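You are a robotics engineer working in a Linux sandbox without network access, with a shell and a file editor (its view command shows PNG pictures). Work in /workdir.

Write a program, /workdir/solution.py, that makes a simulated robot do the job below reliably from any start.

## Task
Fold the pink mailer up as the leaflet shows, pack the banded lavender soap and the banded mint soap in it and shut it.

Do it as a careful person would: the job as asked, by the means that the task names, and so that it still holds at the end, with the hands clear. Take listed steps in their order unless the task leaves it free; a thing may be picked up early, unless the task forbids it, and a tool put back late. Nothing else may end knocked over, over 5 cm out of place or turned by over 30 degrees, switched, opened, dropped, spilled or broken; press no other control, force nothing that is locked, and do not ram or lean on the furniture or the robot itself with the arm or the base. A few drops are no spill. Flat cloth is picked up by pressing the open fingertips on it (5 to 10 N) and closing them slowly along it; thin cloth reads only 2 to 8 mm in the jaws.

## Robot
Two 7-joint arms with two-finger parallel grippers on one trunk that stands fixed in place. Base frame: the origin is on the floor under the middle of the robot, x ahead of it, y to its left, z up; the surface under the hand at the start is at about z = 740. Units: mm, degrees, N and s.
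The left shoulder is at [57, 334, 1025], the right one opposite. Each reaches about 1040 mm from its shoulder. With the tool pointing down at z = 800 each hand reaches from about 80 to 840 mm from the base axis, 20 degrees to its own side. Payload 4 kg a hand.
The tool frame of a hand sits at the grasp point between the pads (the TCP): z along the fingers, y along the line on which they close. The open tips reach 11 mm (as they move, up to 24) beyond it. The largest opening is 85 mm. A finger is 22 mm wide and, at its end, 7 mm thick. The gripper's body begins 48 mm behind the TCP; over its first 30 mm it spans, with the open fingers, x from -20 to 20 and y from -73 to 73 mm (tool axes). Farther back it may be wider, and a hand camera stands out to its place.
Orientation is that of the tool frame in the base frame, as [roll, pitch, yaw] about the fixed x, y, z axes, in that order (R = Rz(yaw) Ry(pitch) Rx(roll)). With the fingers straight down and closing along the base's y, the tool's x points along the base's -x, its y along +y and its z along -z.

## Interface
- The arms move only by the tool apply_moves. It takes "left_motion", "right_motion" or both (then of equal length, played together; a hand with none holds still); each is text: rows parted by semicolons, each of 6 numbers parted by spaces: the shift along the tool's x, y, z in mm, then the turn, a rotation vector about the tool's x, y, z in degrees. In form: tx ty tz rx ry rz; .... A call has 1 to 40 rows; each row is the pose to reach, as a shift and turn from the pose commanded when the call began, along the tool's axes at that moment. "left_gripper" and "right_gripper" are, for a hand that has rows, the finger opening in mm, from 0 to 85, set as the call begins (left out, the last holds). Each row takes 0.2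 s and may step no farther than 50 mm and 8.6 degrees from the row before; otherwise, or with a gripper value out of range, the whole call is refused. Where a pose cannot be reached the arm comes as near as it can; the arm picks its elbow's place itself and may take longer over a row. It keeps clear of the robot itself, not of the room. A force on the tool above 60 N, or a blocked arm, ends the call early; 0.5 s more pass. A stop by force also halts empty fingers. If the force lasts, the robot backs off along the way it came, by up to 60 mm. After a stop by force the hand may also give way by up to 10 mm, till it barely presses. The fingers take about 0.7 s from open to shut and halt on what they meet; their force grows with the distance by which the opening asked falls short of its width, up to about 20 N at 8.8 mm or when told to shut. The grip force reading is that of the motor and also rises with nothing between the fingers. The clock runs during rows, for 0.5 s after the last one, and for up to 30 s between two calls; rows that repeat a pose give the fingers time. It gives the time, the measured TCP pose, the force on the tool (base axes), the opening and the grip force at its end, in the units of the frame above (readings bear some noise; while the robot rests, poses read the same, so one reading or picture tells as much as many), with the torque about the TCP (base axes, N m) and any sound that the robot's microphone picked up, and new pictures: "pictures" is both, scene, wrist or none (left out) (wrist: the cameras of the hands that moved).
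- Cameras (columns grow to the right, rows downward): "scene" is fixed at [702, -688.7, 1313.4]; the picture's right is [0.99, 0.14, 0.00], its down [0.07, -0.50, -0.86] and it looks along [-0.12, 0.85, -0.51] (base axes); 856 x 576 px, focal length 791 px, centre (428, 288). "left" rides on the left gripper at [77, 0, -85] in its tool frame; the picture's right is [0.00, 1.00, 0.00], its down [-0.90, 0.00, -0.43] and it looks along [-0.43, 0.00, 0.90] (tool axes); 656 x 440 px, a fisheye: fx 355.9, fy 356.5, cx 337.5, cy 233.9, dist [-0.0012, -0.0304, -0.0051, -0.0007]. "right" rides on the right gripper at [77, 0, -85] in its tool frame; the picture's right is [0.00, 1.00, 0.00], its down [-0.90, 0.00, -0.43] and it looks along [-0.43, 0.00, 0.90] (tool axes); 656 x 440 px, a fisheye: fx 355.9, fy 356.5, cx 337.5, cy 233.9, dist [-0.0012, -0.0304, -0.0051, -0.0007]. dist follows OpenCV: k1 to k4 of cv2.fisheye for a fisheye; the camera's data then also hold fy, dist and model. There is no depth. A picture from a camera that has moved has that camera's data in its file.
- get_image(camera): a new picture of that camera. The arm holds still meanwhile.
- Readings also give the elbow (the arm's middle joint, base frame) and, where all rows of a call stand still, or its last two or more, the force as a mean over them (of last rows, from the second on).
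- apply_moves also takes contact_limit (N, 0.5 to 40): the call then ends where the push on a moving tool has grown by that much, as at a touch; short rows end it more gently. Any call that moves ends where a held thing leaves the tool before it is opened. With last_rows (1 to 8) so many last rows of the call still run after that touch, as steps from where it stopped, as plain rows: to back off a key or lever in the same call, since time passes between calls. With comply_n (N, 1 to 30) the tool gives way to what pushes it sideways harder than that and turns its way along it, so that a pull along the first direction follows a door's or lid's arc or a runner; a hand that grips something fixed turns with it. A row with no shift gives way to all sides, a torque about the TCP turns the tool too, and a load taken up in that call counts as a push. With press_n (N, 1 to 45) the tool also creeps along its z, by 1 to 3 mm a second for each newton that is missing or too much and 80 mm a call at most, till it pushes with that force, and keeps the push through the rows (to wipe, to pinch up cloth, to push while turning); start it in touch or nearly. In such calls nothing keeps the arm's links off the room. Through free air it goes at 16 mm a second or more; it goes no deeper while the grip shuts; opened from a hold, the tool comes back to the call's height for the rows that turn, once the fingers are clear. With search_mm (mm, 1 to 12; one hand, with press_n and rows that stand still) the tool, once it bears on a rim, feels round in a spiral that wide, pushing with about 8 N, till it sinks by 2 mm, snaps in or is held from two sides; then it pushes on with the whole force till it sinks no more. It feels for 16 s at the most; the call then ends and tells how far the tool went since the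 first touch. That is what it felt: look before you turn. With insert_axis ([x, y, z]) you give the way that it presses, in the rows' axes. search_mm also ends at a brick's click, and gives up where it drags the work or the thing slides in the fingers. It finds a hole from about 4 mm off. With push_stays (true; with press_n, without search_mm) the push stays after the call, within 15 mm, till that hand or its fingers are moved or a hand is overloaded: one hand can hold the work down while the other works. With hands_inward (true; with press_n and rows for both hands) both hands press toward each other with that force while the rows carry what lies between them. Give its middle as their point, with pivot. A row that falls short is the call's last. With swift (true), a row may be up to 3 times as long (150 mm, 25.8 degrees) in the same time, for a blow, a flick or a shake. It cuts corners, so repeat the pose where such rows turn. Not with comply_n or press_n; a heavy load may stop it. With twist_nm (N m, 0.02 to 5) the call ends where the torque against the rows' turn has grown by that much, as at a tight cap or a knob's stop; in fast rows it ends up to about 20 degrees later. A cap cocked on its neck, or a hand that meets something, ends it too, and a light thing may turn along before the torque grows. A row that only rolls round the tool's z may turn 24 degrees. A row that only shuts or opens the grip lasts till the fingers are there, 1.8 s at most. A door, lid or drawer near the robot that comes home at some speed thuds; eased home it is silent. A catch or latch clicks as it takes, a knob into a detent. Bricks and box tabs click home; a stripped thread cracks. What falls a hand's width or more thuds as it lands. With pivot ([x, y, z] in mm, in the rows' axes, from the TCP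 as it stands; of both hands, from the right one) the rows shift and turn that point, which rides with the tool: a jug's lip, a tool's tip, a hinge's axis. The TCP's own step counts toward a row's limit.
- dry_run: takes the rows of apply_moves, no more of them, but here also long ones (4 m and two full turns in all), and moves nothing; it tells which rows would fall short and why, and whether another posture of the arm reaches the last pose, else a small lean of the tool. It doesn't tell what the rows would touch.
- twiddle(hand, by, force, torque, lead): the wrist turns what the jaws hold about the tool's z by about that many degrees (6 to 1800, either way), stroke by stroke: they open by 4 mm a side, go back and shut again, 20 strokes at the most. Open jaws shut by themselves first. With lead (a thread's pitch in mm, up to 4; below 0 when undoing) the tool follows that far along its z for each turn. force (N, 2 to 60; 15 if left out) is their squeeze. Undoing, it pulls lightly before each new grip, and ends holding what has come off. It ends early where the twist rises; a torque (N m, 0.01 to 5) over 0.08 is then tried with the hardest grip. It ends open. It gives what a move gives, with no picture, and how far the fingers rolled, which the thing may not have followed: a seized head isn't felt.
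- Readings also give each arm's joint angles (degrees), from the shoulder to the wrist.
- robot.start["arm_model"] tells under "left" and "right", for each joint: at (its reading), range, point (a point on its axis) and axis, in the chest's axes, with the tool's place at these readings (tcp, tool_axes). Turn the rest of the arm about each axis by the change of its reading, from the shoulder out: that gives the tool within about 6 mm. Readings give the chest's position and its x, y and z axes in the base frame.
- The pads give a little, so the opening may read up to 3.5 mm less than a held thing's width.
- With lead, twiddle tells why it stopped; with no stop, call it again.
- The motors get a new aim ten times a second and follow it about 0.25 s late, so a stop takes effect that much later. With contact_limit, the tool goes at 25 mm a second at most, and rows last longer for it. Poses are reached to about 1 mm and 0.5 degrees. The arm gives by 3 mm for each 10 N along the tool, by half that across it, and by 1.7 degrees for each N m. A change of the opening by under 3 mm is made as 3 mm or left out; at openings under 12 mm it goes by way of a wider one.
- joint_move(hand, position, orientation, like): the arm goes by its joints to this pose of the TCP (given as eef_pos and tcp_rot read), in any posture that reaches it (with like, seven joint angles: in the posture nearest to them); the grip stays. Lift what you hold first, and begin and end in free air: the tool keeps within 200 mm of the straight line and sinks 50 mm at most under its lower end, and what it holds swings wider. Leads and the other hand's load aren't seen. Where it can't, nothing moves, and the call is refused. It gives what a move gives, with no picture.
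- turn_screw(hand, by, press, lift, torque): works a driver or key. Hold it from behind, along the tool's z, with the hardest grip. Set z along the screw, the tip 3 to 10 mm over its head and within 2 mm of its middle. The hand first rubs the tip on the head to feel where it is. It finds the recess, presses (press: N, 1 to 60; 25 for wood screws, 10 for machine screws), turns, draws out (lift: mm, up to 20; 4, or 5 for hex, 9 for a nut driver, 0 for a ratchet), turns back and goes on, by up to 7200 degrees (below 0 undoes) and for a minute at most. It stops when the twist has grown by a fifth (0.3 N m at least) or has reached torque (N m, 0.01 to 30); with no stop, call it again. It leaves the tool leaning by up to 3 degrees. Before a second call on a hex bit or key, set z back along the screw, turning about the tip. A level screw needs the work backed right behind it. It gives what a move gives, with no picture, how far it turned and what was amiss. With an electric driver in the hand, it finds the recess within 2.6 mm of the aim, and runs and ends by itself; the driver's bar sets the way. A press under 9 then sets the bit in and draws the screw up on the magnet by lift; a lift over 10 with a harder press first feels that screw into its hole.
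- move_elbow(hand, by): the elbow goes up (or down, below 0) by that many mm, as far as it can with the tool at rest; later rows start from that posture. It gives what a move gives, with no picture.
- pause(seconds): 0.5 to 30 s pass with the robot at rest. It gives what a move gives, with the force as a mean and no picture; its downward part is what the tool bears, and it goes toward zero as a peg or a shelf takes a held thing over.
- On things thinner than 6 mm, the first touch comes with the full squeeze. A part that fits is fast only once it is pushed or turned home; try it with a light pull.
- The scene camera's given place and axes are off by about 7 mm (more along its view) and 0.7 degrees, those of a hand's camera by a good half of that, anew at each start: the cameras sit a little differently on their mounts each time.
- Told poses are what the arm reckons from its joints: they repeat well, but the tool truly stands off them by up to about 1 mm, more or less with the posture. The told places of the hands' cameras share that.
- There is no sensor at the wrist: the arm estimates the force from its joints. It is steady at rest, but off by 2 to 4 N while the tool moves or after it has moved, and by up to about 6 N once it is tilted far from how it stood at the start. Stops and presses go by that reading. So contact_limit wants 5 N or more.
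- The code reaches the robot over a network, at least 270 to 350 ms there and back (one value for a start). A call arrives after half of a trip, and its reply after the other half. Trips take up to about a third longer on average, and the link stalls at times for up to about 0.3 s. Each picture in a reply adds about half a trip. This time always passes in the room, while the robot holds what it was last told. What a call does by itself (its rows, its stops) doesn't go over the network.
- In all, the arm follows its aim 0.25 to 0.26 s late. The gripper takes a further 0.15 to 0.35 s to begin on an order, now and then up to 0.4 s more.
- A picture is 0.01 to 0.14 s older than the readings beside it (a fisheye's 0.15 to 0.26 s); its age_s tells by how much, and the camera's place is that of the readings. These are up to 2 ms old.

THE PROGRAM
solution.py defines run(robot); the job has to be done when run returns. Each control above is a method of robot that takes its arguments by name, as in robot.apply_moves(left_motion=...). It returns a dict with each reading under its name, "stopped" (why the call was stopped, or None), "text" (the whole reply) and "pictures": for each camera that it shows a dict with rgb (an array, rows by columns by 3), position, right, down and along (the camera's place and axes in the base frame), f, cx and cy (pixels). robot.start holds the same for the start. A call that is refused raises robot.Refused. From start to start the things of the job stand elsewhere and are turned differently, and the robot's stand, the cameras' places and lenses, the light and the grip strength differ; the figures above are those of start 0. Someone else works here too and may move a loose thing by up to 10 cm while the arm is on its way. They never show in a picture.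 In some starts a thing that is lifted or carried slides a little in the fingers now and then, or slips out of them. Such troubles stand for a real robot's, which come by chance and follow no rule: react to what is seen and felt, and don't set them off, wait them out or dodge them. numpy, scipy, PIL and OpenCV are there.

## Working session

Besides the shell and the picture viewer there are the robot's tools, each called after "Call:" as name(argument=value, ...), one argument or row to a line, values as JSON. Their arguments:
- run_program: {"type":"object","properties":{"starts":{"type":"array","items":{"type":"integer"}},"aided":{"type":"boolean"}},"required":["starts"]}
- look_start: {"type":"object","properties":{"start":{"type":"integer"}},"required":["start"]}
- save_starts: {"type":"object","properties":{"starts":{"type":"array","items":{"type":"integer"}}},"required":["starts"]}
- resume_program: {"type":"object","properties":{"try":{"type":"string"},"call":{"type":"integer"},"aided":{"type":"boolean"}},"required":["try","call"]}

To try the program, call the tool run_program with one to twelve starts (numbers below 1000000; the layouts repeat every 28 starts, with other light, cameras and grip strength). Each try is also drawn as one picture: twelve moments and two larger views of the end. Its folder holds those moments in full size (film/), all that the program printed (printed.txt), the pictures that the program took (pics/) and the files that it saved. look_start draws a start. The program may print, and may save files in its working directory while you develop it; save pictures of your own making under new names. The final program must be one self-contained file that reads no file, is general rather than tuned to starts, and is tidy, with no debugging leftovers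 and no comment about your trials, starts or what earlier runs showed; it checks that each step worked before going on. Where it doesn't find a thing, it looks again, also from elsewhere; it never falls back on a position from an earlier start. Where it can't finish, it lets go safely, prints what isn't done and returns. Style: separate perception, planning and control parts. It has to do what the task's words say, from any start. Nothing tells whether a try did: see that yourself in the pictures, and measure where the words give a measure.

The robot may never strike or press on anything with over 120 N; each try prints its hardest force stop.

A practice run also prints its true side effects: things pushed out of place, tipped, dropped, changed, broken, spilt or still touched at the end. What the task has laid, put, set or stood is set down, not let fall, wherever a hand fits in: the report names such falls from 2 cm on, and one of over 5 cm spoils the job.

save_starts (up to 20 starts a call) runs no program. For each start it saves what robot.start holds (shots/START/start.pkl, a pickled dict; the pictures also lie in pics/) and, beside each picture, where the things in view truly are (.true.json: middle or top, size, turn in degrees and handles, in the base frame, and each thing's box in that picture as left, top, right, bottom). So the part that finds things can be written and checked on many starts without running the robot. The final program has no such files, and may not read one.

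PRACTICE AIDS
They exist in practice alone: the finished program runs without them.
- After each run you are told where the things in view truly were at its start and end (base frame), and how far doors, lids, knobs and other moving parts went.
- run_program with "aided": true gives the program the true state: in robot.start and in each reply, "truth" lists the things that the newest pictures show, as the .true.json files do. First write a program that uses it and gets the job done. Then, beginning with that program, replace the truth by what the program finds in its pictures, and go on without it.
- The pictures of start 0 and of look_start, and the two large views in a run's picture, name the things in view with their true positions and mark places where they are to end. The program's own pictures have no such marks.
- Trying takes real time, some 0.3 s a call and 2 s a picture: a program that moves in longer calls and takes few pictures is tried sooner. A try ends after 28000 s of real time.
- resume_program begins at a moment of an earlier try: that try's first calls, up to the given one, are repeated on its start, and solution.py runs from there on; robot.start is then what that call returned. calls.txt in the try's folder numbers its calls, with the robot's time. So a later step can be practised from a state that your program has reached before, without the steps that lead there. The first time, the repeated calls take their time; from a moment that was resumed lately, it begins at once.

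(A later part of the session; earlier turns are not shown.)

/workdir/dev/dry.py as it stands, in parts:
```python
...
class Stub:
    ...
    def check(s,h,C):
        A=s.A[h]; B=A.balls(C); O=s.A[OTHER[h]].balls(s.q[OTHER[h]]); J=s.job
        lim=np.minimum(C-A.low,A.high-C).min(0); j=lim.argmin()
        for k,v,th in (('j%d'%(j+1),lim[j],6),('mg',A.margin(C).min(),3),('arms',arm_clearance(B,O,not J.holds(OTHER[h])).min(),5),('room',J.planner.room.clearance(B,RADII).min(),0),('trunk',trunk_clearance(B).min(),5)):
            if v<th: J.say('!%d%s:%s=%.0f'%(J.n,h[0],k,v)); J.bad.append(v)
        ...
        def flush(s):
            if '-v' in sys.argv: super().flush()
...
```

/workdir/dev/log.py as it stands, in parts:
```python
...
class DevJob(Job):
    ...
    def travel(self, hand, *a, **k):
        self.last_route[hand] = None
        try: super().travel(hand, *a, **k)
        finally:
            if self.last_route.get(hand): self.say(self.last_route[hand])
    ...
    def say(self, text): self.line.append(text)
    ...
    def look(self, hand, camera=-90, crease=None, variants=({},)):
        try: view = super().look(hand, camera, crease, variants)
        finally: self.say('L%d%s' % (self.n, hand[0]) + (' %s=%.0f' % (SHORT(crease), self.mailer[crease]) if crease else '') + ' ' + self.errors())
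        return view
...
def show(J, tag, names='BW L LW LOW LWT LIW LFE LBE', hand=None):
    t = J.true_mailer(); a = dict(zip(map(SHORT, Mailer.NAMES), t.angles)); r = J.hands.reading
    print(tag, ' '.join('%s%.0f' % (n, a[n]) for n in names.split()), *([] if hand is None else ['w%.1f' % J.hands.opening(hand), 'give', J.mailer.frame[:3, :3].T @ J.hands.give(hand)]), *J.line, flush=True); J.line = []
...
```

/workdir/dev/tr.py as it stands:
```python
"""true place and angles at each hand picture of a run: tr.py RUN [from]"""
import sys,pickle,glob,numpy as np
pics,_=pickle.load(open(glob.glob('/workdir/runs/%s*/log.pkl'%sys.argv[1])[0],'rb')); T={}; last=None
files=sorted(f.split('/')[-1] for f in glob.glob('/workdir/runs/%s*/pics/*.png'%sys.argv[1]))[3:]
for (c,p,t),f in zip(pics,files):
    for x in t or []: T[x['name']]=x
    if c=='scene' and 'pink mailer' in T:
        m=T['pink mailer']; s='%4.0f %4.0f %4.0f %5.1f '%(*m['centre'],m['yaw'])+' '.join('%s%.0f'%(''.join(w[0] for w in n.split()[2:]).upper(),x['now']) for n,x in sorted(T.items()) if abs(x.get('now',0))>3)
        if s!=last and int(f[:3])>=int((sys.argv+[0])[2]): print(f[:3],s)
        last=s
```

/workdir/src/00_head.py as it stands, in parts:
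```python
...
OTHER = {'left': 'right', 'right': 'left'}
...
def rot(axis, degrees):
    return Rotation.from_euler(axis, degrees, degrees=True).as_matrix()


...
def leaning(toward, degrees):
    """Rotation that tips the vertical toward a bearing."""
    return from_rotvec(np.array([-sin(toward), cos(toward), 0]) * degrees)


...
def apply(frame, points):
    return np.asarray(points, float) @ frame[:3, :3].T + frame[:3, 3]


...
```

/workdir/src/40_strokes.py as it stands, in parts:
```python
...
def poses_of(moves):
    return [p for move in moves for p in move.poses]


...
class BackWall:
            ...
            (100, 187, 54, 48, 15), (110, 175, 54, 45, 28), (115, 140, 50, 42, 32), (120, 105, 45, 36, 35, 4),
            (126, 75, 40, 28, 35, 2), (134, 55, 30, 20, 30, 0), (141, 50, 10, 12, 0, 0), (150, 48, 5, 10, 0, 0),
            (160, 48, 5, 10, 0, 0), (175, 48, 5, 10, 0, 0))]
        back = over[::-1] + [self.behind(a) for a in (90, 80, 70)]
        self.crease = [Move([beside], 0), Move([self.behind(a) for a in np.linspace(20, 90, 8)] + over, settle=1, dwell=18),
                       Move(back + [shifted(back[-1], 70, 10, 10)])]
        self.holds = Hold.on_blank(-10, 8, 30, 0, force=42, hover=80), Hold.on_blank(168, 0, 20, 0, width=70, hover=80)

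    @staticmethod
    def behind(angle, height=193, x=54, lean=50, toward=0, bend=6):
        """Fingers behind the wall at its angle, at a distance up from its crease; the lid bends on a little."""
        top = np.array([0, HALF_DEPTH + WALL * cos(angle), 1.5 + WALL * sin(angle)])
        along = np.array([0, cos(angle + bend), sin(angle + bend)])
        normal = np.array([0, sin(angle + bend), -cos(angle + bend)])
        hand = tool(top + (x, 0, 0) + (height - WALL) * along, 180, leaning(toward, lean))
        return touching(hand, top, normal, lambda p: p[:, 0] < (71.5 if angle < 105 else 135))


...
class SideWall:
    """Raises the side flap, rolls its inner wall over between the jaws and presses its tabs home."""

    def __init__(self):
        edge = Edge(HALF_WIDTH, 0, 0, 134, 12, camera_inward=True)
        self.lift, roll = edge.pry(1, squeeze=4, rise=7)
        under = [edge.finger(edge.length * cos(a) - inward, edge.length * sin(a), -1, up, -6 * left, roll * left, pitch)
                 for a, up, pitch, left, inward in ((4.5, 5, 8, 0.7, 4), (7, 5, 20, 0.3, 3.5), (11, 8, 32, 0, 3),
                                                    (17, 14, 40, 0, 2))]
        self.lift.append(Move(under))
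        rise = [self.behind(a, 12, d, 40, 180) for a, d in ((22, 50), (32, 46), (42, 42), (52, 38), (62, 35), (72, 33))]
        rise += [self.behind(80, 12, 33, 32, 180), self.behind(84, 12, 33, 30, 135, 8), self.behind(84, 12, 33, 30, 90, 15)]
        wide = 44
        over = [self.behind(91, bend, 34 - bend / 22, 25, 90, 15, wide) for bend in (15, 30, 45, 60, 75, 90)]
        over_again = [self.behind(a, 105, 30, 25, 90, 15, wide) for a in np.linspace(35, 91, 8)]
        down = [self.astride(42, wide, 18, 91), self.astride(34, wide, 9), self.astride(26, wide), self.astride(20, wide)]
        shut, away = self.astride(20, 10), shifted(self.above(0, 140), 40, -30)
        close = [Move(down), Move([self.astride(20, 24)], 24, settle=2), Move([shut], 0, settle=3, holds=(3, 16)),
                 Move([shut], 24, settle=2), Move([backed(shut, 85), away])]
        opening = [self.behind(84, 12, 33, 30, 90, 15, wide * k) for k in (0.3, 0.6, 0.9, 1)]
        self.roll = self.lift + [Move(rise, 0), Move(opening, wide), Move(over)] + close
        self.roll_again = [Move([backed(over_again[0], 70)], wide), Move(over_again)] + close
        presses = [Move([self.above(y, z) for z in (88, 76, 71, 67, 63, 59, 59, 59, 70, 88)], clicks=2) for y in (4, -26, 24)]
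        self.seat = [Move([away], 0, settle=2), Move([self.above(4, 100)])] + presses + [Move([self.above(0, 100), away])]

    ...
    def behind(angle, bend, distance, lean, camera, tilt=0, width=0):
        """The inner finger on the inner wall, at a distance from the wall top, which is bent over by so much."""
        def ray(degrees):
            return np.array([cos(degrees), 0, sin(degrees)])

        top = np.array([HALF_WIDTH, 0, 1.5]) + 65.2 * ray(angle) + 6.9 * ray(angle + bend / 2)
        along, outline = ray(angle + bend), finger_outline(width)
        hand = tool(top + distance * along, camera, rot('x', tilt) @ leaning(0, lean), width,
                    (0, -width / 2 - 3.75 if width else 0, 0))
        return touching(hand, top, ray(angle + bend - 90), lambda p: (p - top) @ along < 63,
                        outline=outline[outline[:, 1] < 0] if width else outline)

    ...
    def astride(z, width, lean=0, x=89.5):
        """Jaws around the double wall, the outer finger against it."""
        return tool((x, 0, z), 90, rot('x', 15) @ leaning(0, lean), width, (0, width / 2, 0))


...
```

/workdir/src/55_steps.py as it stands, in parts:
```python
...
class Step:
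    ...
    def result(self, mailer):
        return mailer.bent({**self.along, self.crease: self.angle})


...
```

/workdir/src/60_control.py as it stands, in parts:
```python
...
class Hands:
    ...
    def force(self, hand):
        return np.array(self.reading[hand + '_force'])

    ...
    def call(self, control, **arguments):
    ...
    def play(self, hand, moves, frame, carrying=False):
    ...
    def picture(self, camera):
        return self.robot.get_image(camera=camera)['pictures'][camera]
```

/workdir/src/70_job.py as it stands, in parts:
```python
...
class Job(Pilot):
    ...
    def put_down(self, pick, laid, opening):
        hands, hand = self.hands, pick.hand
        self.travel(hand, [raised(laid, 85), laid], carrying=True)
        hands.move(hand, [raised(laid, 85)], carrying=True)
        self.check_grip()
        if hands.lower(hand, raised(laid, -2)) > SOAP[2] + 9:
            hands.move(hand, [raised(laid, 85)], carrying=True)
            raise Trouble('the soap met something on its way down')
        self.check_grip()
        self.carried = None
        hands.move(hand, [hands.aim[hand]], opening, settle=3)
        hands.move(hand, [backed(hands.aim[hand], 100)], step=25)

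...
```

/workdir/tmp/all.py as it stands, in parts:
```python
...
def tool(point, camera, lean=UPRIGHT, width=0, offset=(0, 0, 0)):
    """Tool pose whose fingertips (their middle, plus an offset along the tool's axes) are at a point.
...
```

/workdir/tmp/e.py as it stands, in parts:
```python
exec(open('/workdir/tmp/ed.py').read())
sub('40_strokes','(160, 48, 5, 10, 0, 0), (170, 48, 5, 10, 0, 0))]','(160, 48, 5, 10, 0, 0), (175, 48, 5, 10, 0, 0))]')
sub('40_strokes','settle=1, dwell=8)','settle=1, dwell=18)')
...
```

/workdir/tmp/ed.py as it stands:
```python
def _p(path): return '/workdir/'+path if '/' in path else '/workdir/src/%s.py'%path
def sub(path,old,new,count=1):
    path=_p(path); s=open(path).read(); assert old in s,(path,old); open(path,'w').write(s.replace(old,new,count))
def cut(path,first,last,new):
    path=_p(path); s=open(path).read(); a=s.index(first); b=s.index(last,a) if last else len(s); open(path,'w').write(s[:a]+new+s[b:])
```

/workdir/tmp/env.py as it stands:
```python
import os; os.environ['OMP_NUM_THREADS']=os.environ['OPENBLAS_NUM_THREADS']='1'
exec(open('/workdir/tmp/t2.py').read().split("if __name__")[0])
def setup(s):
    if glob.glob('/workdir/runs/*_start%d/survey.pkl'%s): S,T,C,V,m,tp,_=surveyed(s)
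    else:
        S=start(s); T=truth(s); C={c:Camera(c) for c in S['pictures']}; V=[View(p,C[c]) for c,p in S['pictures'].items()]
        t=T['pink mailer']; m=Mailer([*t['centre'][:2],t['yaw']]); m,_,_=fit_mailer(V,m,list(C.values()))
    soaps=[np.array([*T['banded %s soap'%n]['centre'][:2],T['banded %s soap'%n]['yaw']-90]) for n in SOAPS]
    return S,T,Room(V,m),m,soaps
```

```bash
cd /workdir && head -3 runs/067_start327/printed.txt; sed -n 222,246p runs/067_start327/calls.txt | cut -c1-220; ls runs/067_start327/pics | tail -22; ls runs/067_start327/film; python dev/tr.py 067_start327 200; head -12 runs/067_start311/printed.txt
```

```text
[0 0s] finding the things: [ 456.  -588.5  -44.1] e(1.8 -0.4 -0.1) l [ 607. -277.  -37.] e[ 1.9 -4.7 -0.8] m [ 700. -726.   15.] e[ 4.6 -6.3  0.3]
[18 47s] front wall: pick l r t0 s50 sc14 w50 G30r H[-2  2  8]>[-2  2 13]/9x1 L37l e(2.1 -0.5 -0.1) slidePr [ 456. -589.  -44.]>[ 413. -405.  -77.] L43r e(2.5 0.7 0.2) G43l H[-2  3 11]>[-1  1 26]/32x3 L52r e(2.7 1.2 0.2) S52r L61r FW=39 e(2.5 0.1 -0.4)
[61 153s] front wall: G62l H[-2  4  8]>[-2  3 23]/25x2 L70r e(2.5 0.5 0.3) S70r L79r FW=82 e(2.6 0.9 0.3)
222 651.9 s apply_moves
223 653.7 s apply_moves
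224 654.0 s get_image
225 654.5 s get_image
226 660.4 s joint_move
227 662.1 s apply_moves
228 664.3 s apply_moves
229 665.9 s apply_moves
230 668.3 s apply_moves
231 671.0 s apply_moves
232 673.8 s apply_moves
233 675.5 s apply_moves
234 677.5 s apply_moves
235 679.5 s apply_moves
236 681.0 s apply_moves
237 682.6 s apply_moves
238 685.5 s apply_moves
239 687.5 s apply_moves
240 689.2 s apply_moves
241 690.6 s apply_moves
242 692.1 s apply_moves
243 698.6 s apply_moves
244 700.7 s apply_moves
245 701.1 s get_image
246 701.6 s get_image
261_scene.json
261_scene.png
282_left.json
282_left.png
283_scene.json
283_scene.png
291_left.json
291_left.png
292_scene.json
292_scene.png
311_left.json
311_left.png
312_scene.json
312_scene.png
320_left.json
320_left.png
321_scene.json
321_scene.png
336_left.json
336_left.png
337_scene.json
337_scene.png
00_0s.png
01_64s.png
02_106s.png
03_142s.png
04_202s.png
05_296s.png
06_439s.png
07_546s.png
08_629s.png
09_689s.png
10_761s.png
11_831s.png
206  383 -356  741 -89.0 BW84 FW90 LBE-39 LFE-10 RBE84 RFE-10
215  383 -356  742 -89.0 BW85 FW90 LBE-39 LFE-10 RBE84 RFE79
229  384 -356  741 -88.0 BW85 FW90 LBE-39 LFE-10 RBE84 RFE79
241  384 -356  742 -88.0 BW85 FW90 LBE89 LFE-10 RBE84 RFE79
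252  385 -356  742 -89.0 BW87 FW90 LBE89 LFE82 RBE84 RFE79
261  385 -356  742 -88.0 BW91 FW90 LBE89 LFE82 RBE84 RFE79
283  385 -356  741 -88.0 BW91 FW83 LBE89 LFE82 LIW41 RBE84 RFE79
292  385 -357  742 -88.0 BW90 FW90 LBE89 LFE86 LIW41 LOW50 RBE84 RFE79
312  384 -355  741 -88.0 BW90 FW83 LBE89 LFE82 LIW44 LOW50 RBE84 RFE79
321  385 -355  742 -87.0 BW89 FW90 LBE89 LFE86 LIW44 LOW49 RBE84 RFE79
337  385 -356  741 -87.0 BW91 FW90 LBE89 LFE86 LIW58 LOW50 RBE84 RFE79
[0 0s] finding the things: [570.5  -6.3 -38.8] e(1.2 -0.7 0.2) l [509. 287.  74.] e[-0.8  0.9 -2.2] m [797. -69.  56.] e[-3.5  2.   1. ]
[18 48s] front wall: G18r H[-7 -6 20]>[-1 -1 28]/19x2 L26l e(0.2 -0.8 0.2) S26l L35l FW=39 e(-0.1 -0.4 0.1)
[35 90s] front wall: G37l H[-4  3 17]>[-2  1 25]/15x3 L47r e(0.9 -0.8 0.1) S47r L56r FW=84 e(0.3 -1.2 0.2)
[56 140s] back wall: G58r H[-8 -6 26]>[-3 -3 40]/28x2 L68l e(-0.3 -0.2 0.2) S68l L78l BW=25 e(-0.3 -0.1 -0.3)
[78 195s] back wall: G80l L89r e(-0.0 -0.3 -0.4) slidel [574.  -8. -41.]>[520.  -0. -90.] L94r e(0.6 -0.7 -0.4) G96l H[-4  3 23]>[-3  0 30]/16x3 L105r e(1.5 -1.2 -0.1) S105r L114r BW=99 e(1.6 -0.3 -0.2)
[114 317s] right back ear: STOP[115] stopped in row 3 (left hand): the held thing left the tool; the comman G116l L124r e(1.4 -0.5 -0.3) FW75/90 S124r L135r RBE=81 e(2.0 -0.3 -0.5)
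[135 374s] right front ear: S135r L145r RFE=83 e(0.1 -0.7 -0.4)
[145 406s] left back ear: G148r L157l e(1.1 0.4 -0.5) S157l L168l LBE=83 e(0.1 0.3 -0.5)
[168 473s] left front ear: S168l L178l LFE=80 e(0.6 -0.2 -0.4)
[178 506s] back wall: S178l L189l BW=92 e(-0.1 -0.1 -0.5)
[189 537s] left outer wall: pick l l t0 s50 sc14 w50 G203r L211l e(0.2 0.1 0.2) S211l STOP[218] stopped in row 10 (left hand): the held thing left the tool; the comma L230l LOW=87 e(0.8 -0.5 -0.4) LWT93/78 LIW88/101
[230 633s] left outer wall: S230l heard:click, click L239l LOW=87 e(0.8 -0.6 -0.5)
```

```bash
cd /workdir && ls runs/067_start327/*.pkl; cat > tmp/x13.py <<'EOF'
def experiment(J):
    H=J.hands; step=J.recipe.walls[9]; grasp,stroke=step.ways[0]; hand=stroke.hand
    J.look(hand); J.flush(); F=J.mailer.frame
    J.travel(hand,[F@p for p in poses_of(stroke.moves)])
    for i,m in enumerate(stroke.moves[:10]):
        try: H.play(hand,[m],F)
        except Trouble as t: print(t)
        if i>=4:
            H.picture(hand); H.picture('scene'); H.call('pause',seconds=0.5)
            J.say('F%s Fo%s'%((F[:3,:3].T@H.force(hand)).round(),(F[:3,:3].T@H.force(OTHER[hand])).round())); show(J,'m%d'%i,'FW BW LOW LWT LIW LFE LBE',hand)
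EOF
./mk runs/067_start327/state_225.pkl tmp/x13.py
```

```text
runs/067_start327/log.pkl
runs/067_start327/state_000.pkl
runs/067_start327/state_018.pkl
runs/067_start327/state_061.pkl
runs/067_start327/state_079.pkl
runs/067_start327/state_122.pkl
runs/067_start327/state_150.pkl
runs/067_start327/state_173.pkl
runs/067_start327/state_182.pkl
runs/067_start327/state_206.pkl
runs/067_start327/state_216.pkl
runs/067_start327/state_225.pkl
runs/067_start327/state_298.pkl
```

View /workdir/runs/067_start327/film/09_689s.png

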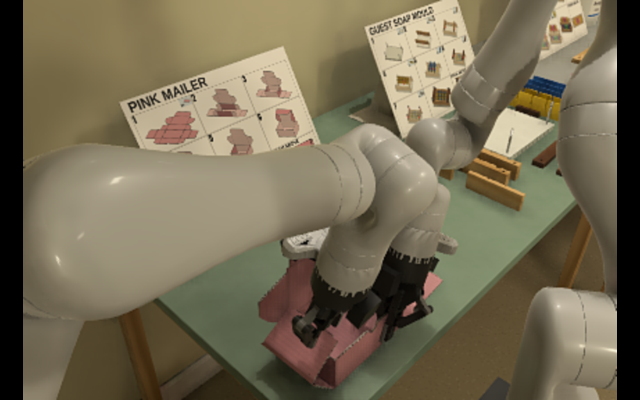

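Call:
resume_program(
  try="067_start327",
  call=225,
  aided=true,
)

```text
start 327: the program ran to its end; ended at 701 s after 33 calls; force stops 0; side effects: mailer front is still touched; mailer lid is still touched; mailer left dust is still touched; mailer left side is still touched; mailer left inner is still touched; picture: runs/068_start327/film.png
truly, at the start (base frame, mm): pink mailer middle [455.0, -587.0, 741.0], turned -44.0 degrees; banded lavender soap middle [605.0, -272.0, 749.0], turned 54.0 degrees; pink mailer inside top [457.0, -584.0, 743.0], turned -44.0 degrees; banded mint soap middle [695.0, -720.0, 749.0], turned 105.0 degrees; pink mailer back wall middle [515.0, -524.0, 741.0], turned to -0.0 degrees (shut 90.0, open 0.0); pink mailer front wall middle [395.0, -648.0, 741.0], turned to 0.0 degrees (shut 90.0, open 0.0); pink mailer right outer wall middle [542.0, -671.0, 741.0], turned to -0.0 degrees (shut 90.0, open 0.0); pink mailer right back ear middle [592.0, -601.0, 741.0], turned to 0.0 degrees (shut 90.0, open 0.0); pink mailer left outer wall middle [368.0, -502.0, 741.0], turned to -0.0 degrees (shut 90.0, open 0.0); pink mailer left back ear middle [436.0, -450.0, 741.0], turned to 0.0 degrees (shut 90.0, open 0.0); pink mailer right front ear middle [474.0, -723.0, 741.0], turned to -0.0 degrees (shut 90.0, open 0.0); pink mailer right wall top middle [567.0, -696.0, 741.0], turned to 0.0 degrees (shut 90.0, open 0.0); pink mailer lid middle [574.0, -463.0, 741.0], turned to -0.0 degrees (shut 90.0, open 0.0); pink mailer left front ear middle [317.0, -572.0, 741.0], turned to -0.0 degrees (shut 90.0, open 0.0); pink mailer left wall top middle [342.0, -477.0, 741.0], turned to 0.0 degrees (shut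 90.0, open 0.0); pink mailer right lid wing middle [647.0, -534.0, 741.0], turned to 0.0 degrees (shut 90.0, open 0.0)
truly, at the end (base frame, mm): pink mailer middle [388.0, -362.0, 742.0], turned -92.0 degrees; pink mailer inside top [392.0, -362.0, 743.0], turned -92.0 degrees; pink mailer left wall top middle [391.0, -276.0, 807.0], turned to 85.5 degrees (shut 90.0, open 0.0); pink mailer left inner wall middle [391.0, -287.0, 776.0], turned to 80.7 degrees (shut 90.0, open 0.0); pink mailer left outer wall middle [391.0, -273.0, 774.0], turned to 89.0 degrees (shut 90.0, open 0.0); pink mailer left front ear middle [361.0, -275.0, 773.0], turned to 89.4 degrees (shut 90.0, open 0.0); pink mailer front wall middle [334.0, -360.0, 774.0], turned to 89.8 degrees (shut 90.0, open 0.0); pink mailer right front ear middle [354.0, -450.0, 773.0], turned to 78.9 degrees (shut 90.0, open 0.0); pink mailer left lid wing middle [439.0, -262.0, 859.0], turned to -0.1 degrees (shut 90.0, open 0.0); pink mailer right back ear middle [414.0, -450.0, 772.0], turned to 83.5 degrees (shut 90.0, open 0.0); pink mailer right outer wall middle [383.0, -482.0, 742.0], turned to 0.1 degrees (shut 90.0, open 0.0); pink mailer back wall middle [441.0, -364.0, 774.0], turned to 91.2 degrees (shut 90.0, open 0.0); pink mailer lid middle [435.0, -363.0, 859.0], turned to 5.0 degrees (shut 90.0, open 0.0); pink mailer right wall top middle [382.0, -518.0, 742.0], turned to -0.0 degrees (shut 90.0, open 0.0); pink mailer right lid wing middle [431.0, -464.0, 859.0], turned to 0.1 degrees (shut 90.0, open 0.0); pink mailer right inner wall middle [381.0, -554.0, 742.0], turned to 0.6 degrees (shut 90.0, open 0.0)
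truly, parts that move: pink mailer back wall turns from 90 (shut) to 0 (open) degrees: -0 at the start, -0 to 159.9 on the way, 91.2 at the end; pink mailer front wall turns from 90 (shut) to 0 (open) degrees: 0 at the start, 0 to 146.1 on the way, 89.8 at the end; pink mailer right outer wall turns from 90 (shut) to 0 (open) degrees: -0 at the start, -0 to 0.3 on the way, 0.1 at the end; pink mailer right back ear turns from 90 (shut) to 0 (open) degrees: 0 at the start, -70.3 to 147.1 on the way, 83.5 at the end; pink mailer left outer wall turns from 90 (shut) to 0 (open) degrees: -0 at the start, -0 to 90.3 on the way, 89 at the end; pink mailer left back ear turns from 90 (shut) to 0 (open) degrees: 0 at the start, -70.3 to 152.8 on the way, 89.4 at the end; pink mailer right front ear turns from 90 (shut) to 0 (open) degrees: -0 at the start, -26.1 to 137.6 on the way, 78.9 at the end; pink mailer right wall top turns from 90 (shut) to 0 (open) degrees: 0 at the start, -0.9 to 0.5 on the way, -0 at the end
L228l e(2.4 1.1 -0.6)
m4 FW90 BW90 LOW86 LWT4 LIW3 LFE89 LBE89 w0.0 give [-0.2 -0.1  0.3] STOP[234] stopped in row 10 (left hand): the held thing left the tool; the comma F[ 1.  0. -2.] Fo[0. 0. 3.]
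m5 FW90 BW90 LOW86 LWT3 LIW3 LFE89 LBE89 w43.6 give [-0.2  0.  -0.1] F[ 1.  1. -1.] Fo[-0. -1.  4.]
m6 FW90 BW90 LOW90 LWT78 LIW10 LFE90 LBE90 w44.0 give [ 0.1 -0.2  0.3] F[ 1. -1.  1.] Fo[-1. -3.  2.]
m7 FW90 BW90 LOW90 LWT99 LIW39 LFE90 LBE90 w44.0 give [-0.6  6.3 14.8] F[-12.  -1.  16.] Fo[ 7. -0.  4.]
m8 FW90 BW90 LOW90 LWT99 LIW59 LFE90 LBE90 w24.4 give [ 3.5  1.6 12.6] F[-2. -1. 14.] Fo[5. 1. 1.]
the left jaws stopped at 19 mm
m9 FW90 BW91 LOW89 LWT86 LIW80 LFE89 LBE89 w18.4 give [ 5.2 -0.4 13.4] F[ 1. -3. 13.] Fo[3. 1. 1.]
FW90 BW91 L5 TF0 LOW89 LWT86 LIW80 LFE89 LBE89 LW-0 ROW0 RWT-0 RIW1 RFE79 RBE84 RW0
calls 258 sim 701 real 207 {'apply_moves': [12, 25], 'joint_move': [1, 7], 'pause': [6, 12]}
```

```bash
cd /workdir && ls runs/068_start327/pics | grep png | tr '\n' ' '; cat dev/mont.py; python dev/mont.py 068_start327 3 560 '*_left.png'
```

```text
269_scene.png 271_left.png 272_scene.png 280_left.png 281_scene.png 284_left.png 285_scene.png 288_left.png 289_scene.png 292_left.png 293_scene.png 296_left.png 297_scene.png 300_left.png 301_scene.png #!/usr/bin/env python3
"""mont.py run cols scale glob...  -> tmp/a.png"""
import sys,glob,cv2,numpy as np,os
run=sys.argv[1]; cols=int(sys.argv[2]); W=int(sys.argv[3])
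d=sorted(glob.glob('/workdir/runs/%s*'%run))[-1] if run!='last' else max(glob.glob('/workdir/runs/*'),key=os.path.getmtime)
fs=[]
for g in sys.argv[4:]:
    if ':' in g:
        g,a,b=g.split(':'); fs+=sorted(glob.glob(d+'/'+g))[int(a) if a else None:int(b) if b else None]
    else: fs+=sorted(glob.glob(d+'/'+g))
H=int(W*0.672); ims=[]
for f in fs:
    im=cv2.imread(f); h,w=im.shape[:2]; k=min(W/w,H/h); im=cv2.resize(im,(int(w*k),int(h*k)),interpolation=cv2.INTER_AREA if k<1 else cv2.INTER_CUBIC)
    im=cv2.copyMakeBorder(im,0,H-im.shape[0],0,W-im.shape[1],0)
    ims.append(cv2.putText(im,os.path.basename(f)[:-4],(4,16),0,0.55,(0,255,255),1))
ims+=[0*ims[0]]*(-len(ims)%cols)
cv2.imwrite('/workdir/tmp/a.png',np.vstack([np.hstack(ims[i:i+cols]) for i in range(0,len(ims),cols)]))
print(d,len(fs))Traceback (most recent call last):
  File "/workdir/dev/mont.py", line 16, in <module>
    ims+=[0*ims[0]]*(-len(ims)%cols)
            ~~~^^^
IndexError: list index out of range
```

```bash
cd /workdir && python dev/mont.py 068_start327 3 560 'pics/*_left.png:2:' 'pics/293_scene.png'
```

```text
/workdir/runs/068_start327 6
```

View /workdir/tmp/a.png

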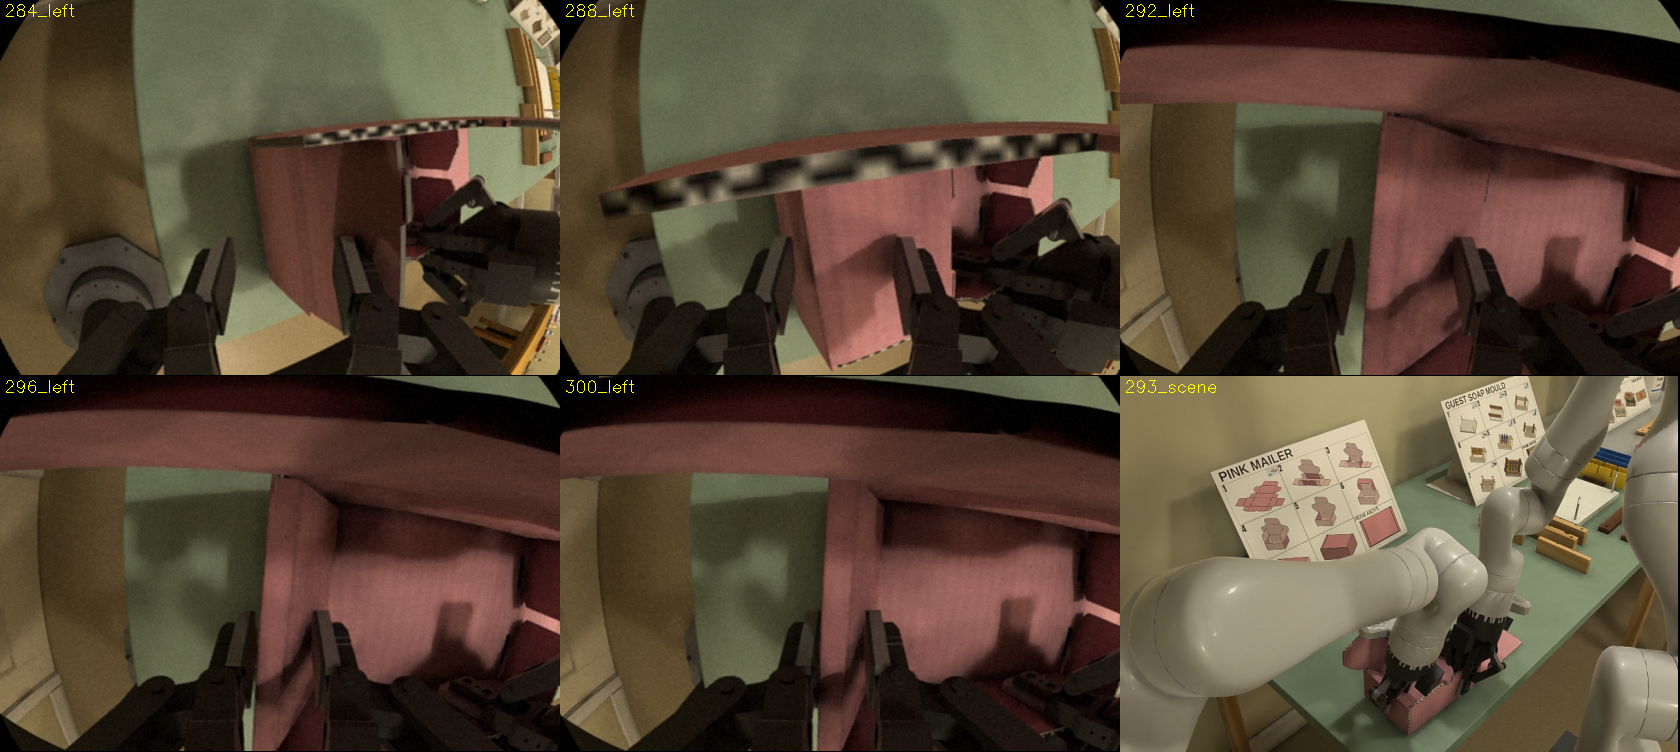

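```bash
cd /workdir && cat src/30_arm.py | sed -n 1,60p; cat > tmp/c1.py <<'EOF'
exec(open('/workdir/tmp/env.py').read())
s=SideWall()
for i,m in enumerate(s.roll):
    if i>=4:
        for p in m.poses[::2]+m.poses[-1:]: print(i,apply(p,(77,0,-85)).round(), apply(p,(0,0,-100)).round())
EOF
python tmp/c1.py
```

```text
# ======================================================================================== planning

# Balls that cover the hand with its camera and plug: x, y, z in the tool's frame, and radius.
HAND_BALLS = np.array([(0, 22, -5, 28), (0, -22, -5, 28), (0, 35, -60, 32), (0, -35, -60, 32), (0, 0, -110, 42),
                       (0, 0, -160, 46), (82, 0, -100, 26), (56, 25, -154, 32), (56, -25, -154, 32),
                       (-44, 0, -106, 22), (0, 0, -210, 46)], float)
# Balls along the arm: between which two joints, how far along, and radius.
ARM_BALLS = ((5, 6, 0.5, 46), (5, 6, 0, 52), (3, 5, 0.8, 48), (3, 5, 0.6, 48), (3, 5, 0.4, 48), (3, 5, 0.2, 50),
             (3, 5, 0, 60), (1, 3, 0.8, 52), (1, 3, 0.6, 52), (1, 3, 0.4, 52))
RADII = np.r_[HAND_BALLS[:, 3], [ball[3] for ball in ARM_BALLS]]


class Arm:
    """Kinematics of one arm. Every method takes many postures at once."""

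    LEVER = 300.0  # mm that count as much as one radian

    def __init__(self, start, hand):
        model = start['arm_model'][hand]
        chest = pose(start['chest position'], np.array(start['chest axes']).T)
        self.reading = np.array(model['at'])
        low, high = np.array(model['range']).T
        # The elbow is kept bent, and the wrist is never turned over: it takes a wide swing to turn it back.
        self.low = np.maximum(low, (-180, -180, -180, 15, -150, -55, -180))
        self.high = np.minimum(high, (180, 180, 180, 180, 150, 180, 180))
        self.points = apply(chest, model['point'])
        self.axes = np.array(model['axis']) @ chest[:3, :3].T
        self.axes /= np.linalg.norm(self.axes, axis=1, keepdims=True)
        self.cross = np.cross(np.eye(3), self.axes[:, None])
        self.tool = chest @ pose(model['tcp'], from_rotvec(to_rotvec(np.array(model['tool_axes']).T)))
        straight, points, axes = self.forward(np.zeros((1, 7)))
        self.senses = np.sign(axes[0].sum(1))
        self.straight_tool = straight[0, :3, :3]
        self.shoulder = np.r_[points[0, 0, :2], points[0, 1, 2]]
        self.upper, self.fore, self.hand = np.diff(np.r_[points[0, [1, 3, 5], 2], straight[0, 2, 3]])

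    def forward(self, joints):
        """Tool poses, joint points and joint axes."""
        count = len(joints)
        change = np.radians(joints - self.reading)[..., None, None]
        turns = np.eye(3) + np.sin(change) * self.cross + (1 - np.cos(change)) * (self.cross @ self.cross)
        rotation, point = np.tile(np.eye(3), (count, 1, 1)), np.tile(self.points[0], (count, 1))
        points, axes = np.empty((count, 7, 3)), np.empty((count, 7, 3))
        links = np.diff(np.vstack([self.points, self.tool[:3, 3]]), axis=0)
        for i in range(7):
            points[:, i], axes[:, i] = point, rotation @ self.axes[i]
            rotation = rotation @ turns[:, i]
            point = point + rotation @ links[i]
        tool = np.tile(np.eye(4), (count, 1, 1))
        tool[:, :3, :3], tool[:, :3, 3] = rotation @ self.tool[:3, :3], point
        return tool, points, axes

    def solve(self, joints, goals, rounds, keep_elbow=False):
        """Least joint motion to the goals. Gives the joints and by how much they fall short."""
        for i in range(rounds + 1):
            tool, points, axes = self.forward(joints)
            turn = np.cross(tool[:, :3, :3], goals[..., :3, :3], axis=-2).sum(-1) / 2
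            error = np.hstack([goals[..., :3, 3] - tool[:, :3, 3], turn * self.LEVER])
            short = np.linalg.norm(error, axis=1)
4 [216.   0. 177.] [285.   0. 139.]
4 [187.   0. 210.] [256.   0. 172.]
4 [153.   0. 229.] [222.   0. 191.]
4 [102.   0. 239.] [175.   0. 211.]
4 [154.  50. 218.] [161. -28. 211.]
4 [154.  50. 218.] [161. -28. 211.]
5 [160.  51. 213.] [167. -27. 206.]
5 [170.  53. 205.] [178. -24. 198.]
5 [172.  54. 204.] [180. -24. 196.]
6 [150.  52. 210.] [157. -26. 203.]
6 [133.  52. 202.] [139. -26. 195.]
6 [122.  52. 186.] [129. -26. 179.]
6 [121.  52. 177.] [127. -26. 170.]
7 [103.  46. 167.] [108. -32. 161.]
7 [ 68.  47. 149.] [ 68. -32. 144.]
7 [ 68.  47. 143.] [ 68. -32. 138.]
8 [ 78.  46. 145.] [ 78. -32. 140.]
8 [ 78.  46. 145.] [ 78. -32. 140.]
9 [ 85.  46. 146.] [ 84. -32. 140.]
9 [ 85.  46. 146.] [ 84. -32. 140.]
10 [ 85.  46. 146.] [ 84. -32. 140.]
10 [ 85.  46. 146.] [ 84. -32. 140.]
11 [ 85.  24. 228.] [ 84. -54. 222.]
11 [123.   5. 263.] [123. -73. 257.]
```

View /workdir/runs/068_start327/film.png

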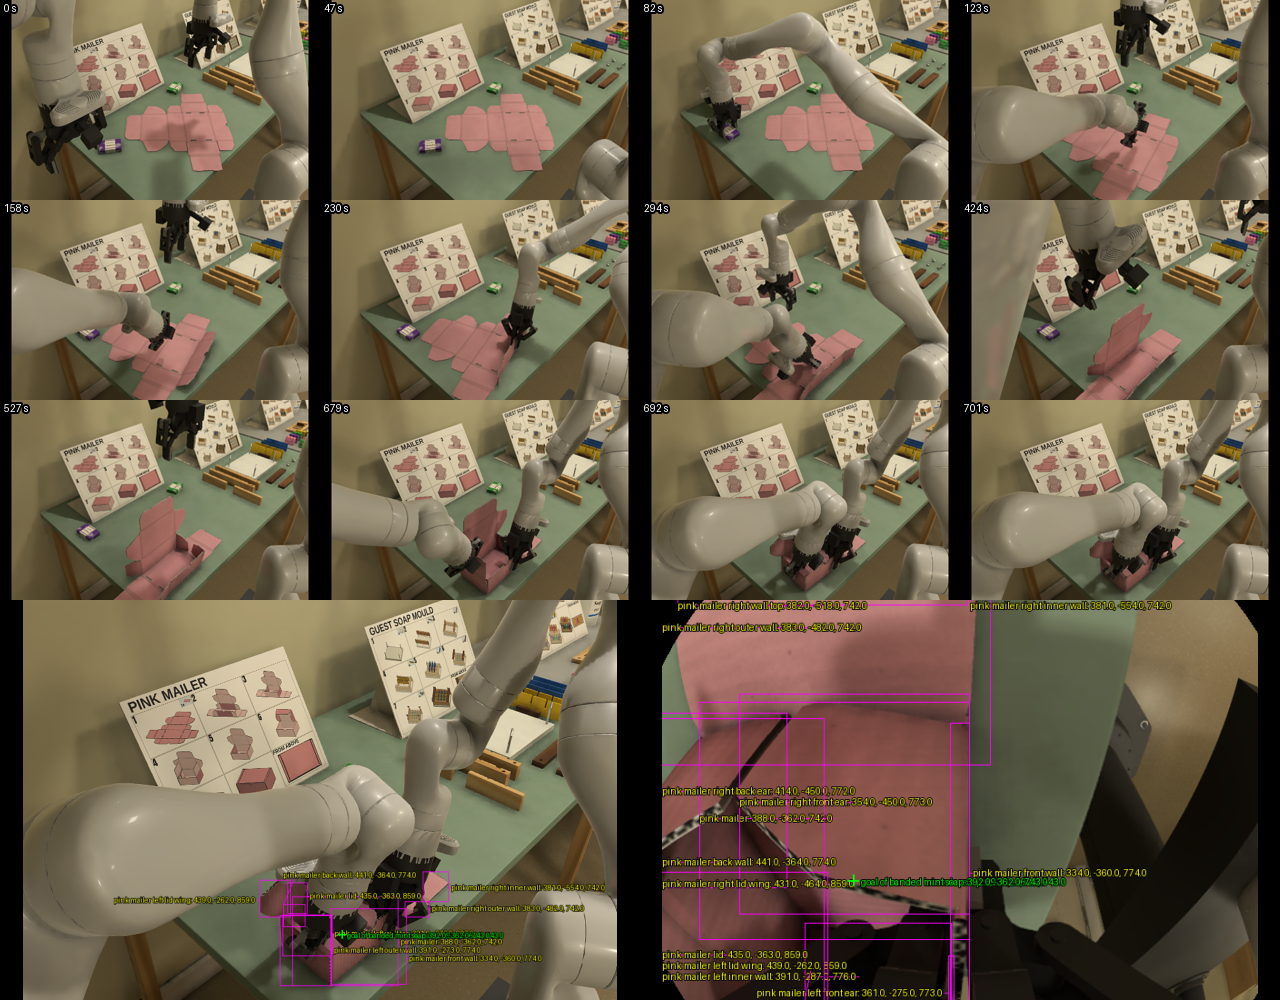

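```bash
cd /workdir && cat > tmp/e1.py <<'EOF'
exec(open('/workdir/tmp/ed.py').read())
sub('40_strokes','''    """Raises the side flap, rolls its inner wall over between the jaws and presses its tabs home."""

''','''    """Raises the side flap, rolls its inner wall over between the jaws and presses its tabs home."""

    TILT = 24  # toward the front, which keeps the hand's camera off the upright lid

''')
sub('40_strokes','''self.behind(84, 12, 33, 30, 135, 8), self.behind(84, 12, 33, 30, 90, 15)]''','''self.behind(84, 12, 33, 30, 135, 0.5), self.behind(84, 12, 33, 30, 90, 1)]''')
sub('40_strokes','34 - bend / 22, 25, 90, 15, wide','34 - bend / 22, 25, 90, 1, wide')
sub('40_strokes','105, 30, 25, 90, 15, wide','105, 30, 25, 90, 1, wide')
sub('40_strokes','33, 30, 90, 15, wide * k','33, 30, 90, 1, wide * k')
sub('40_strokes',', settle=3, holds=(3, 16))',', settle=3)')
sub('40_strokes','''    @staticmethod
    def behind(angle, bend, distance, lean, camera, tilt=0, width=0):''','''    def behind(self, angle, bend, distance, lean, camera, tilted=0, width=0):''')
sub('40_strokes','''hand = tool(top + distance * along, camera, rot('x', tilt) @ leaning(0, lean), width,
''','''hand = tool(top + distance * along - (0, 4 * tilted, 0), camera, rot('x', self.TILT * tilted) @ leaning(0, lean), width,
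''')
sub('40_strokes','''    @staticmethod
    def astride(z, width, lean=0, x=89.5):''','''    def astride(self, z, width, lean=0, x=89.5):''')
sub('40_strokes','''tool((x, 0, z), 90, rot('x', 15) @ leaning(0, lean)''','''tool((x, -4, z), 90, rot('x', self.TILT) @ leaning(0, lean)''')
EOF
python tmp/e1.py && python tmp/c1.py && sed -i 's/stroke.moves\[:10\]/stroke.moves/; s/if i>=4:/if i>=6:/' tmp/x13.py && ./mk runs/067_start327/state_225.pkl tmp/x13.py
```

```text
4 [216.   0. 177.] [285.   0. 139.]
4 [187.   0. 210.] [256.   0. 172.]
4 [153.   0. 229.] [222.   0. 191.]
4 [102.   0. 239.] [175.   0. 211.]
4 [154.  28. 225.] [162. -48. 205.]
4 [154.  28. 225.] [162. -48. 205.]
5 [160.  30. 220.] [168. -46. 200.]
5 [171.  33. 212.] [178. -42. 193.]
5 [172.  34. 211.] [180. -42. 191.]
6 [151.  31. 217.] [157. -45. 198.]
6 [134.  31. 210.] [140. -45. 191.]
6 [123.  31. 195.] [129. -45. 176.]
6 [121.  31. 185.] [127. -45. 167.]
7 [103.  22. 173.] [108. -54. 154.]
7 [ 68.  23. 155.] [ 68. -54. 138.]
7 [ 68.  23. 149.] [ 68. -54. 132.]
8 [ 78.  22. 151.] [ 78. -54. 133.]
8 [ 78.  22. 151.] [ 78. -54. 133.]
9 [ 85.  22. 151.] [ 84. -55. 134.]
9 [ 85.  22. 151.] [ 84. -55. 134.]
10 [ 85.  22. 151.] [ 84. -55. 134.]
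10 [ 85.  22. 151.] [ 84. -55. 134.]
11 [ 85. -13. 229.] [ 84. -89. 211.]
11 [123.   5. 263.] [123. -73. 257.]
```

Call:
resume_program(
  try="068_start327",
  call=225,
  aided=true,
)

```text
start 327: the program ran to its end; ended at 709 s after 36 calls; force stops 0; side effects: mailer front is still touched; picture: runs/069_start327/film.png
truly, at the start (base frame, mm): pink mailer middle [455.0, -587.0, 741.0], turned -44.0 degrees; banded lavender soap middle [605.0, -272.0, 749.0], turned 54.0 degrees; pink mailer inside top [457.0, -584.0, 743.0], turned -44.0 degrees; banded mint soap middle [695.0, -720.0, 749.0], turned 105.0 degrees; pink mailer back wall middle [515.0, -524.0, 741.0], turned to -0.0 degrees (shut 90.0, open 0.0); pink mailer front wall middle [395.0, -648.0, 741.0], turned to 0.0 degrees (shut 90.0, open 0.0); pink mailer right outer wall middle [542.0, -671.0, 741.0], turned to -0.0 degrees (shut 90.0, open 0.0); pink mailer right back ear middle [592.0, -601.0, 741.0], turned to 0.0 degrees (shut 90.0, open 0.0); pink mailer left outer wall middle [368.0, -502.0, 741.0], turned to -0.0 degrees (shut 90.0, open 0.0); pink mailer left back ear middle [436.0, -450.0, 741.0], turned to 0.0 degrees (shut 90.0, open 0.0); pink mailer right front ear middle [474.0, -723.0, 741.0], turned to -0.0 degrees (shut 90.0, open 0.0); pink mailer right wall top middle [567.0, -696.0, 741.0], turned to 0.0 degrees (shut 90.0, open 0.0); pink mailer lid middle [574.0, -463.0, 741.0], turned to -0.0 degrees (shut 90.0, open 0.0); pink mailer left front ear middle [317.0, -572.0, 741.0], turned to -0.0 degrees (shut 90.0, open 0.0); pink mailer left wall top middle [342.0, -477.0, 741.0], turned to 0.0 degrees (shut 90.0, open 0.0); pink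 mailer right lid wing middle [647.0, -534.0, 741.0], turned to 0.0 degrees (shut 90.0, open 0.0)
truly, at the end (base frame, mm): pink mailer middle [385.0, -356.0, 742.0], turned -89.0 degrees; banded lavender soap middle [723.0, -259.0, 749.0], turned 5.0 degrees; pink mailer inside top [389.0, -356.0, 743.0], turned -89.0 degrees; pink mailer front wall middle [331.0, -357.0, 774.0], turned to 89.9 degrees (shut 90.0, open 0.0); pink mailer right front ear middle [356.0, -446.0, 773.0], turned to 78.9 degrees (shut 90.0, open 0.0); pink mailer right back ear middle [417.0, -443.0, 773.0], turned to 83.5 degrees (shut 90.0, open 0.0); pink mailer right outer wall middle [388.0, -477.0, 742.0], turned to 0.4 degrees (shut 90.0, open 0.0); pink mailer left lid wing middle [436.0, -254.0, 859.0], turned to 1.0 degrees (shut 90.0, open 0.0); pink mailer left wall top middle [383.0, -271.0, 807.0], turned to 78.7 degrees (shut 90.0, open 0.0); pink mailer back wall middle [439.0, -355.0, 774.0], turned to 89.6 degrees (shut 90.0, open 0.0); pink mailer left inner wall middle [383.0, -275.0, 776.0], turned to 100.5 degrees (shut 90.0, open 0.0); pink mailer left outer wall middle [383.0, -268.0, 774.0], turned to 89.7 degrees (shut 90.0, open 0.0); pink mailer right wall top middle [389.0, -513.0, 742.0], turned to -0.0 degrees (shut 90.0, open 0.0); pink mailer lid middle [439.0, -355.0, 859.0], turned to 0.8 degrees (shut 90.0, open 0.0); pink mailer right lid wing middle [441.0, -456.0, 859.0], turned to 0.1 degrees (shut 90.0, open 0.0); pink mailer tuck flap middle [438.0, -355.0, 940.0], turned to 0.8 degrees (shut 90.0, open 0.0)
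truly, parts that move: pink mailer back wall turns from 90 (shut) to 0 (open) degrees: -0 at the start, -0 to 90.6 on the way, 89.6 at the end; pink mailer front wall turns from 90 (shut) to 0 (open) degrees: 0 at the start, 0 to 90 on the way, 89.9 at the end; pink mailer right outer wall turns from 90 (shut) to 0 (open) degrees: -0 at the start, -0 to 0.4 on the way, 0.4 at the end; pink mailer right back ear turns from 90 (shut) to 0 (open) degrees: 0 at the start, 0 to 83.6 on the way, 83.5 at the end; pink mailer left outer wall turns from 90 (shut) to 0 (open) degrees: -0 at the start, -0 to 90.4 on the way, 89.7 at the end; pink mailer left back ear turns from 90 (shut) to 0 (open) degrees: 0 at the start, 0 to 90 on the way, 90 at the end; pink mailer right front ear turns from 90 (shut) to 0 (open) degrees: -0 at the start, -0 to 79 on the way, 78.9 at the end; pink mailer right wall top turns from 90 (shut) to 0 (open) degrees: 0 at the start, 0 to 0 on the way, -0 at the end
L228l e(2.3 1.2 0.4)
m6 FW90 BW90 LOW90 LWT78 LIW9 LFE90 LBE90 w44.0 give [ 0.6 -0.1  0.1] STOP[234] stopped in row 10 (left hand): the held thing left the tool; the comma F[ 2. -0. -2.] Fo[-0. -1.  1.]
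m7 FW90 BW90 LOW90 LWT99 LIW43 LFE90 LBE90 w45.2 give [-1.   0.3  3.6] F[-3. -1.  5.] Fo[ 3. -2.  2.]
m8 FW90 BW90 LOW89 LWT98 LIW64 LFE89 LBE90 w26.0 give [-0.4  0.3  0.4] STOP[245] stopped in row 3 (left hand): the held thing left the tool; the comman F[-0. -0. -2.] Fo[ 1. -1.  1.]
m9 FW90 BW90 LOW90 LWT71 LIW109 LFE90 LBE90 w9.2 give [-1.3  0.5  2.8] F[-0.  0.  2.] Fo[ 3. -1.  1.]
m10 FW90 BW90 LOW90 LWT78 LIW101 LFE90 LBE90 w24.4 give [-1.5  0.7  2.8] F[ 2.  1. -3.] Fo[ 1. -1.  2.]
m11 FW90 BW90 LOW90 LWT79 LIW100 LFE90 LBE90 w24.4 give [ 0.2 -0.1  0.3] F[ 1. -1. -2.] Fo[ 1. -1.  2.]
FW90 BW90 L1 TF0 LOW90 LWT79 LIW100 LFE90 LBE90 LW1 ROW0 RWT-0 RIW1 RFE79 RBE84 RW0
calls 261 sim 708 real 216 {'apply_moves': [15, 32], 'joint_move': [1, 6], 'pause': [6, 12]}
```

```bash
cd /workdir && cat > tmp/x14.py <<'EOF'
def experiment(J):
    H=J.hands; step=J.recipe.walls[9]; grasp,stroke=step.ways[0]; hand=stroke.hand
    J.look(hand); J.flush(); F=J.mailer.frame; N='FW BW LOW LWT LIW LFE LBE'
    J.travel(hand,[F@p for p in poses_of(stroke.moves)])
    H.play(hand,stroke.moves[:9]+stroke.moves[-1:],F); J.mailer=step.result(J.mailer); J.check(step,hand); show(J,'sprung',N); print(J.mailer.angles)
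    stroke=step.remedy.ways[0][1]; F=J.mailer.frame
    J.travel(hand,[F@p for p in poses_of(stroke.moves)])
    for i,m in enumerate(stroke.moves):
        H.play(hand,[m],F)
        if i>=3:
            H.picture(hand); H.call('pause',seconds=0.5)
            J.say('F%s'%((F[:3,:3].T@H.force(hand)).round())); show(J,'m%d'%i,N,hand)
    J.mailer=step.result(J.mailer); J.check(step,hand); show(J,'end',N)
EOF
./mk runs/067_start327/state_225.pkl tmp/x14.py
```

```text
(no output)
```

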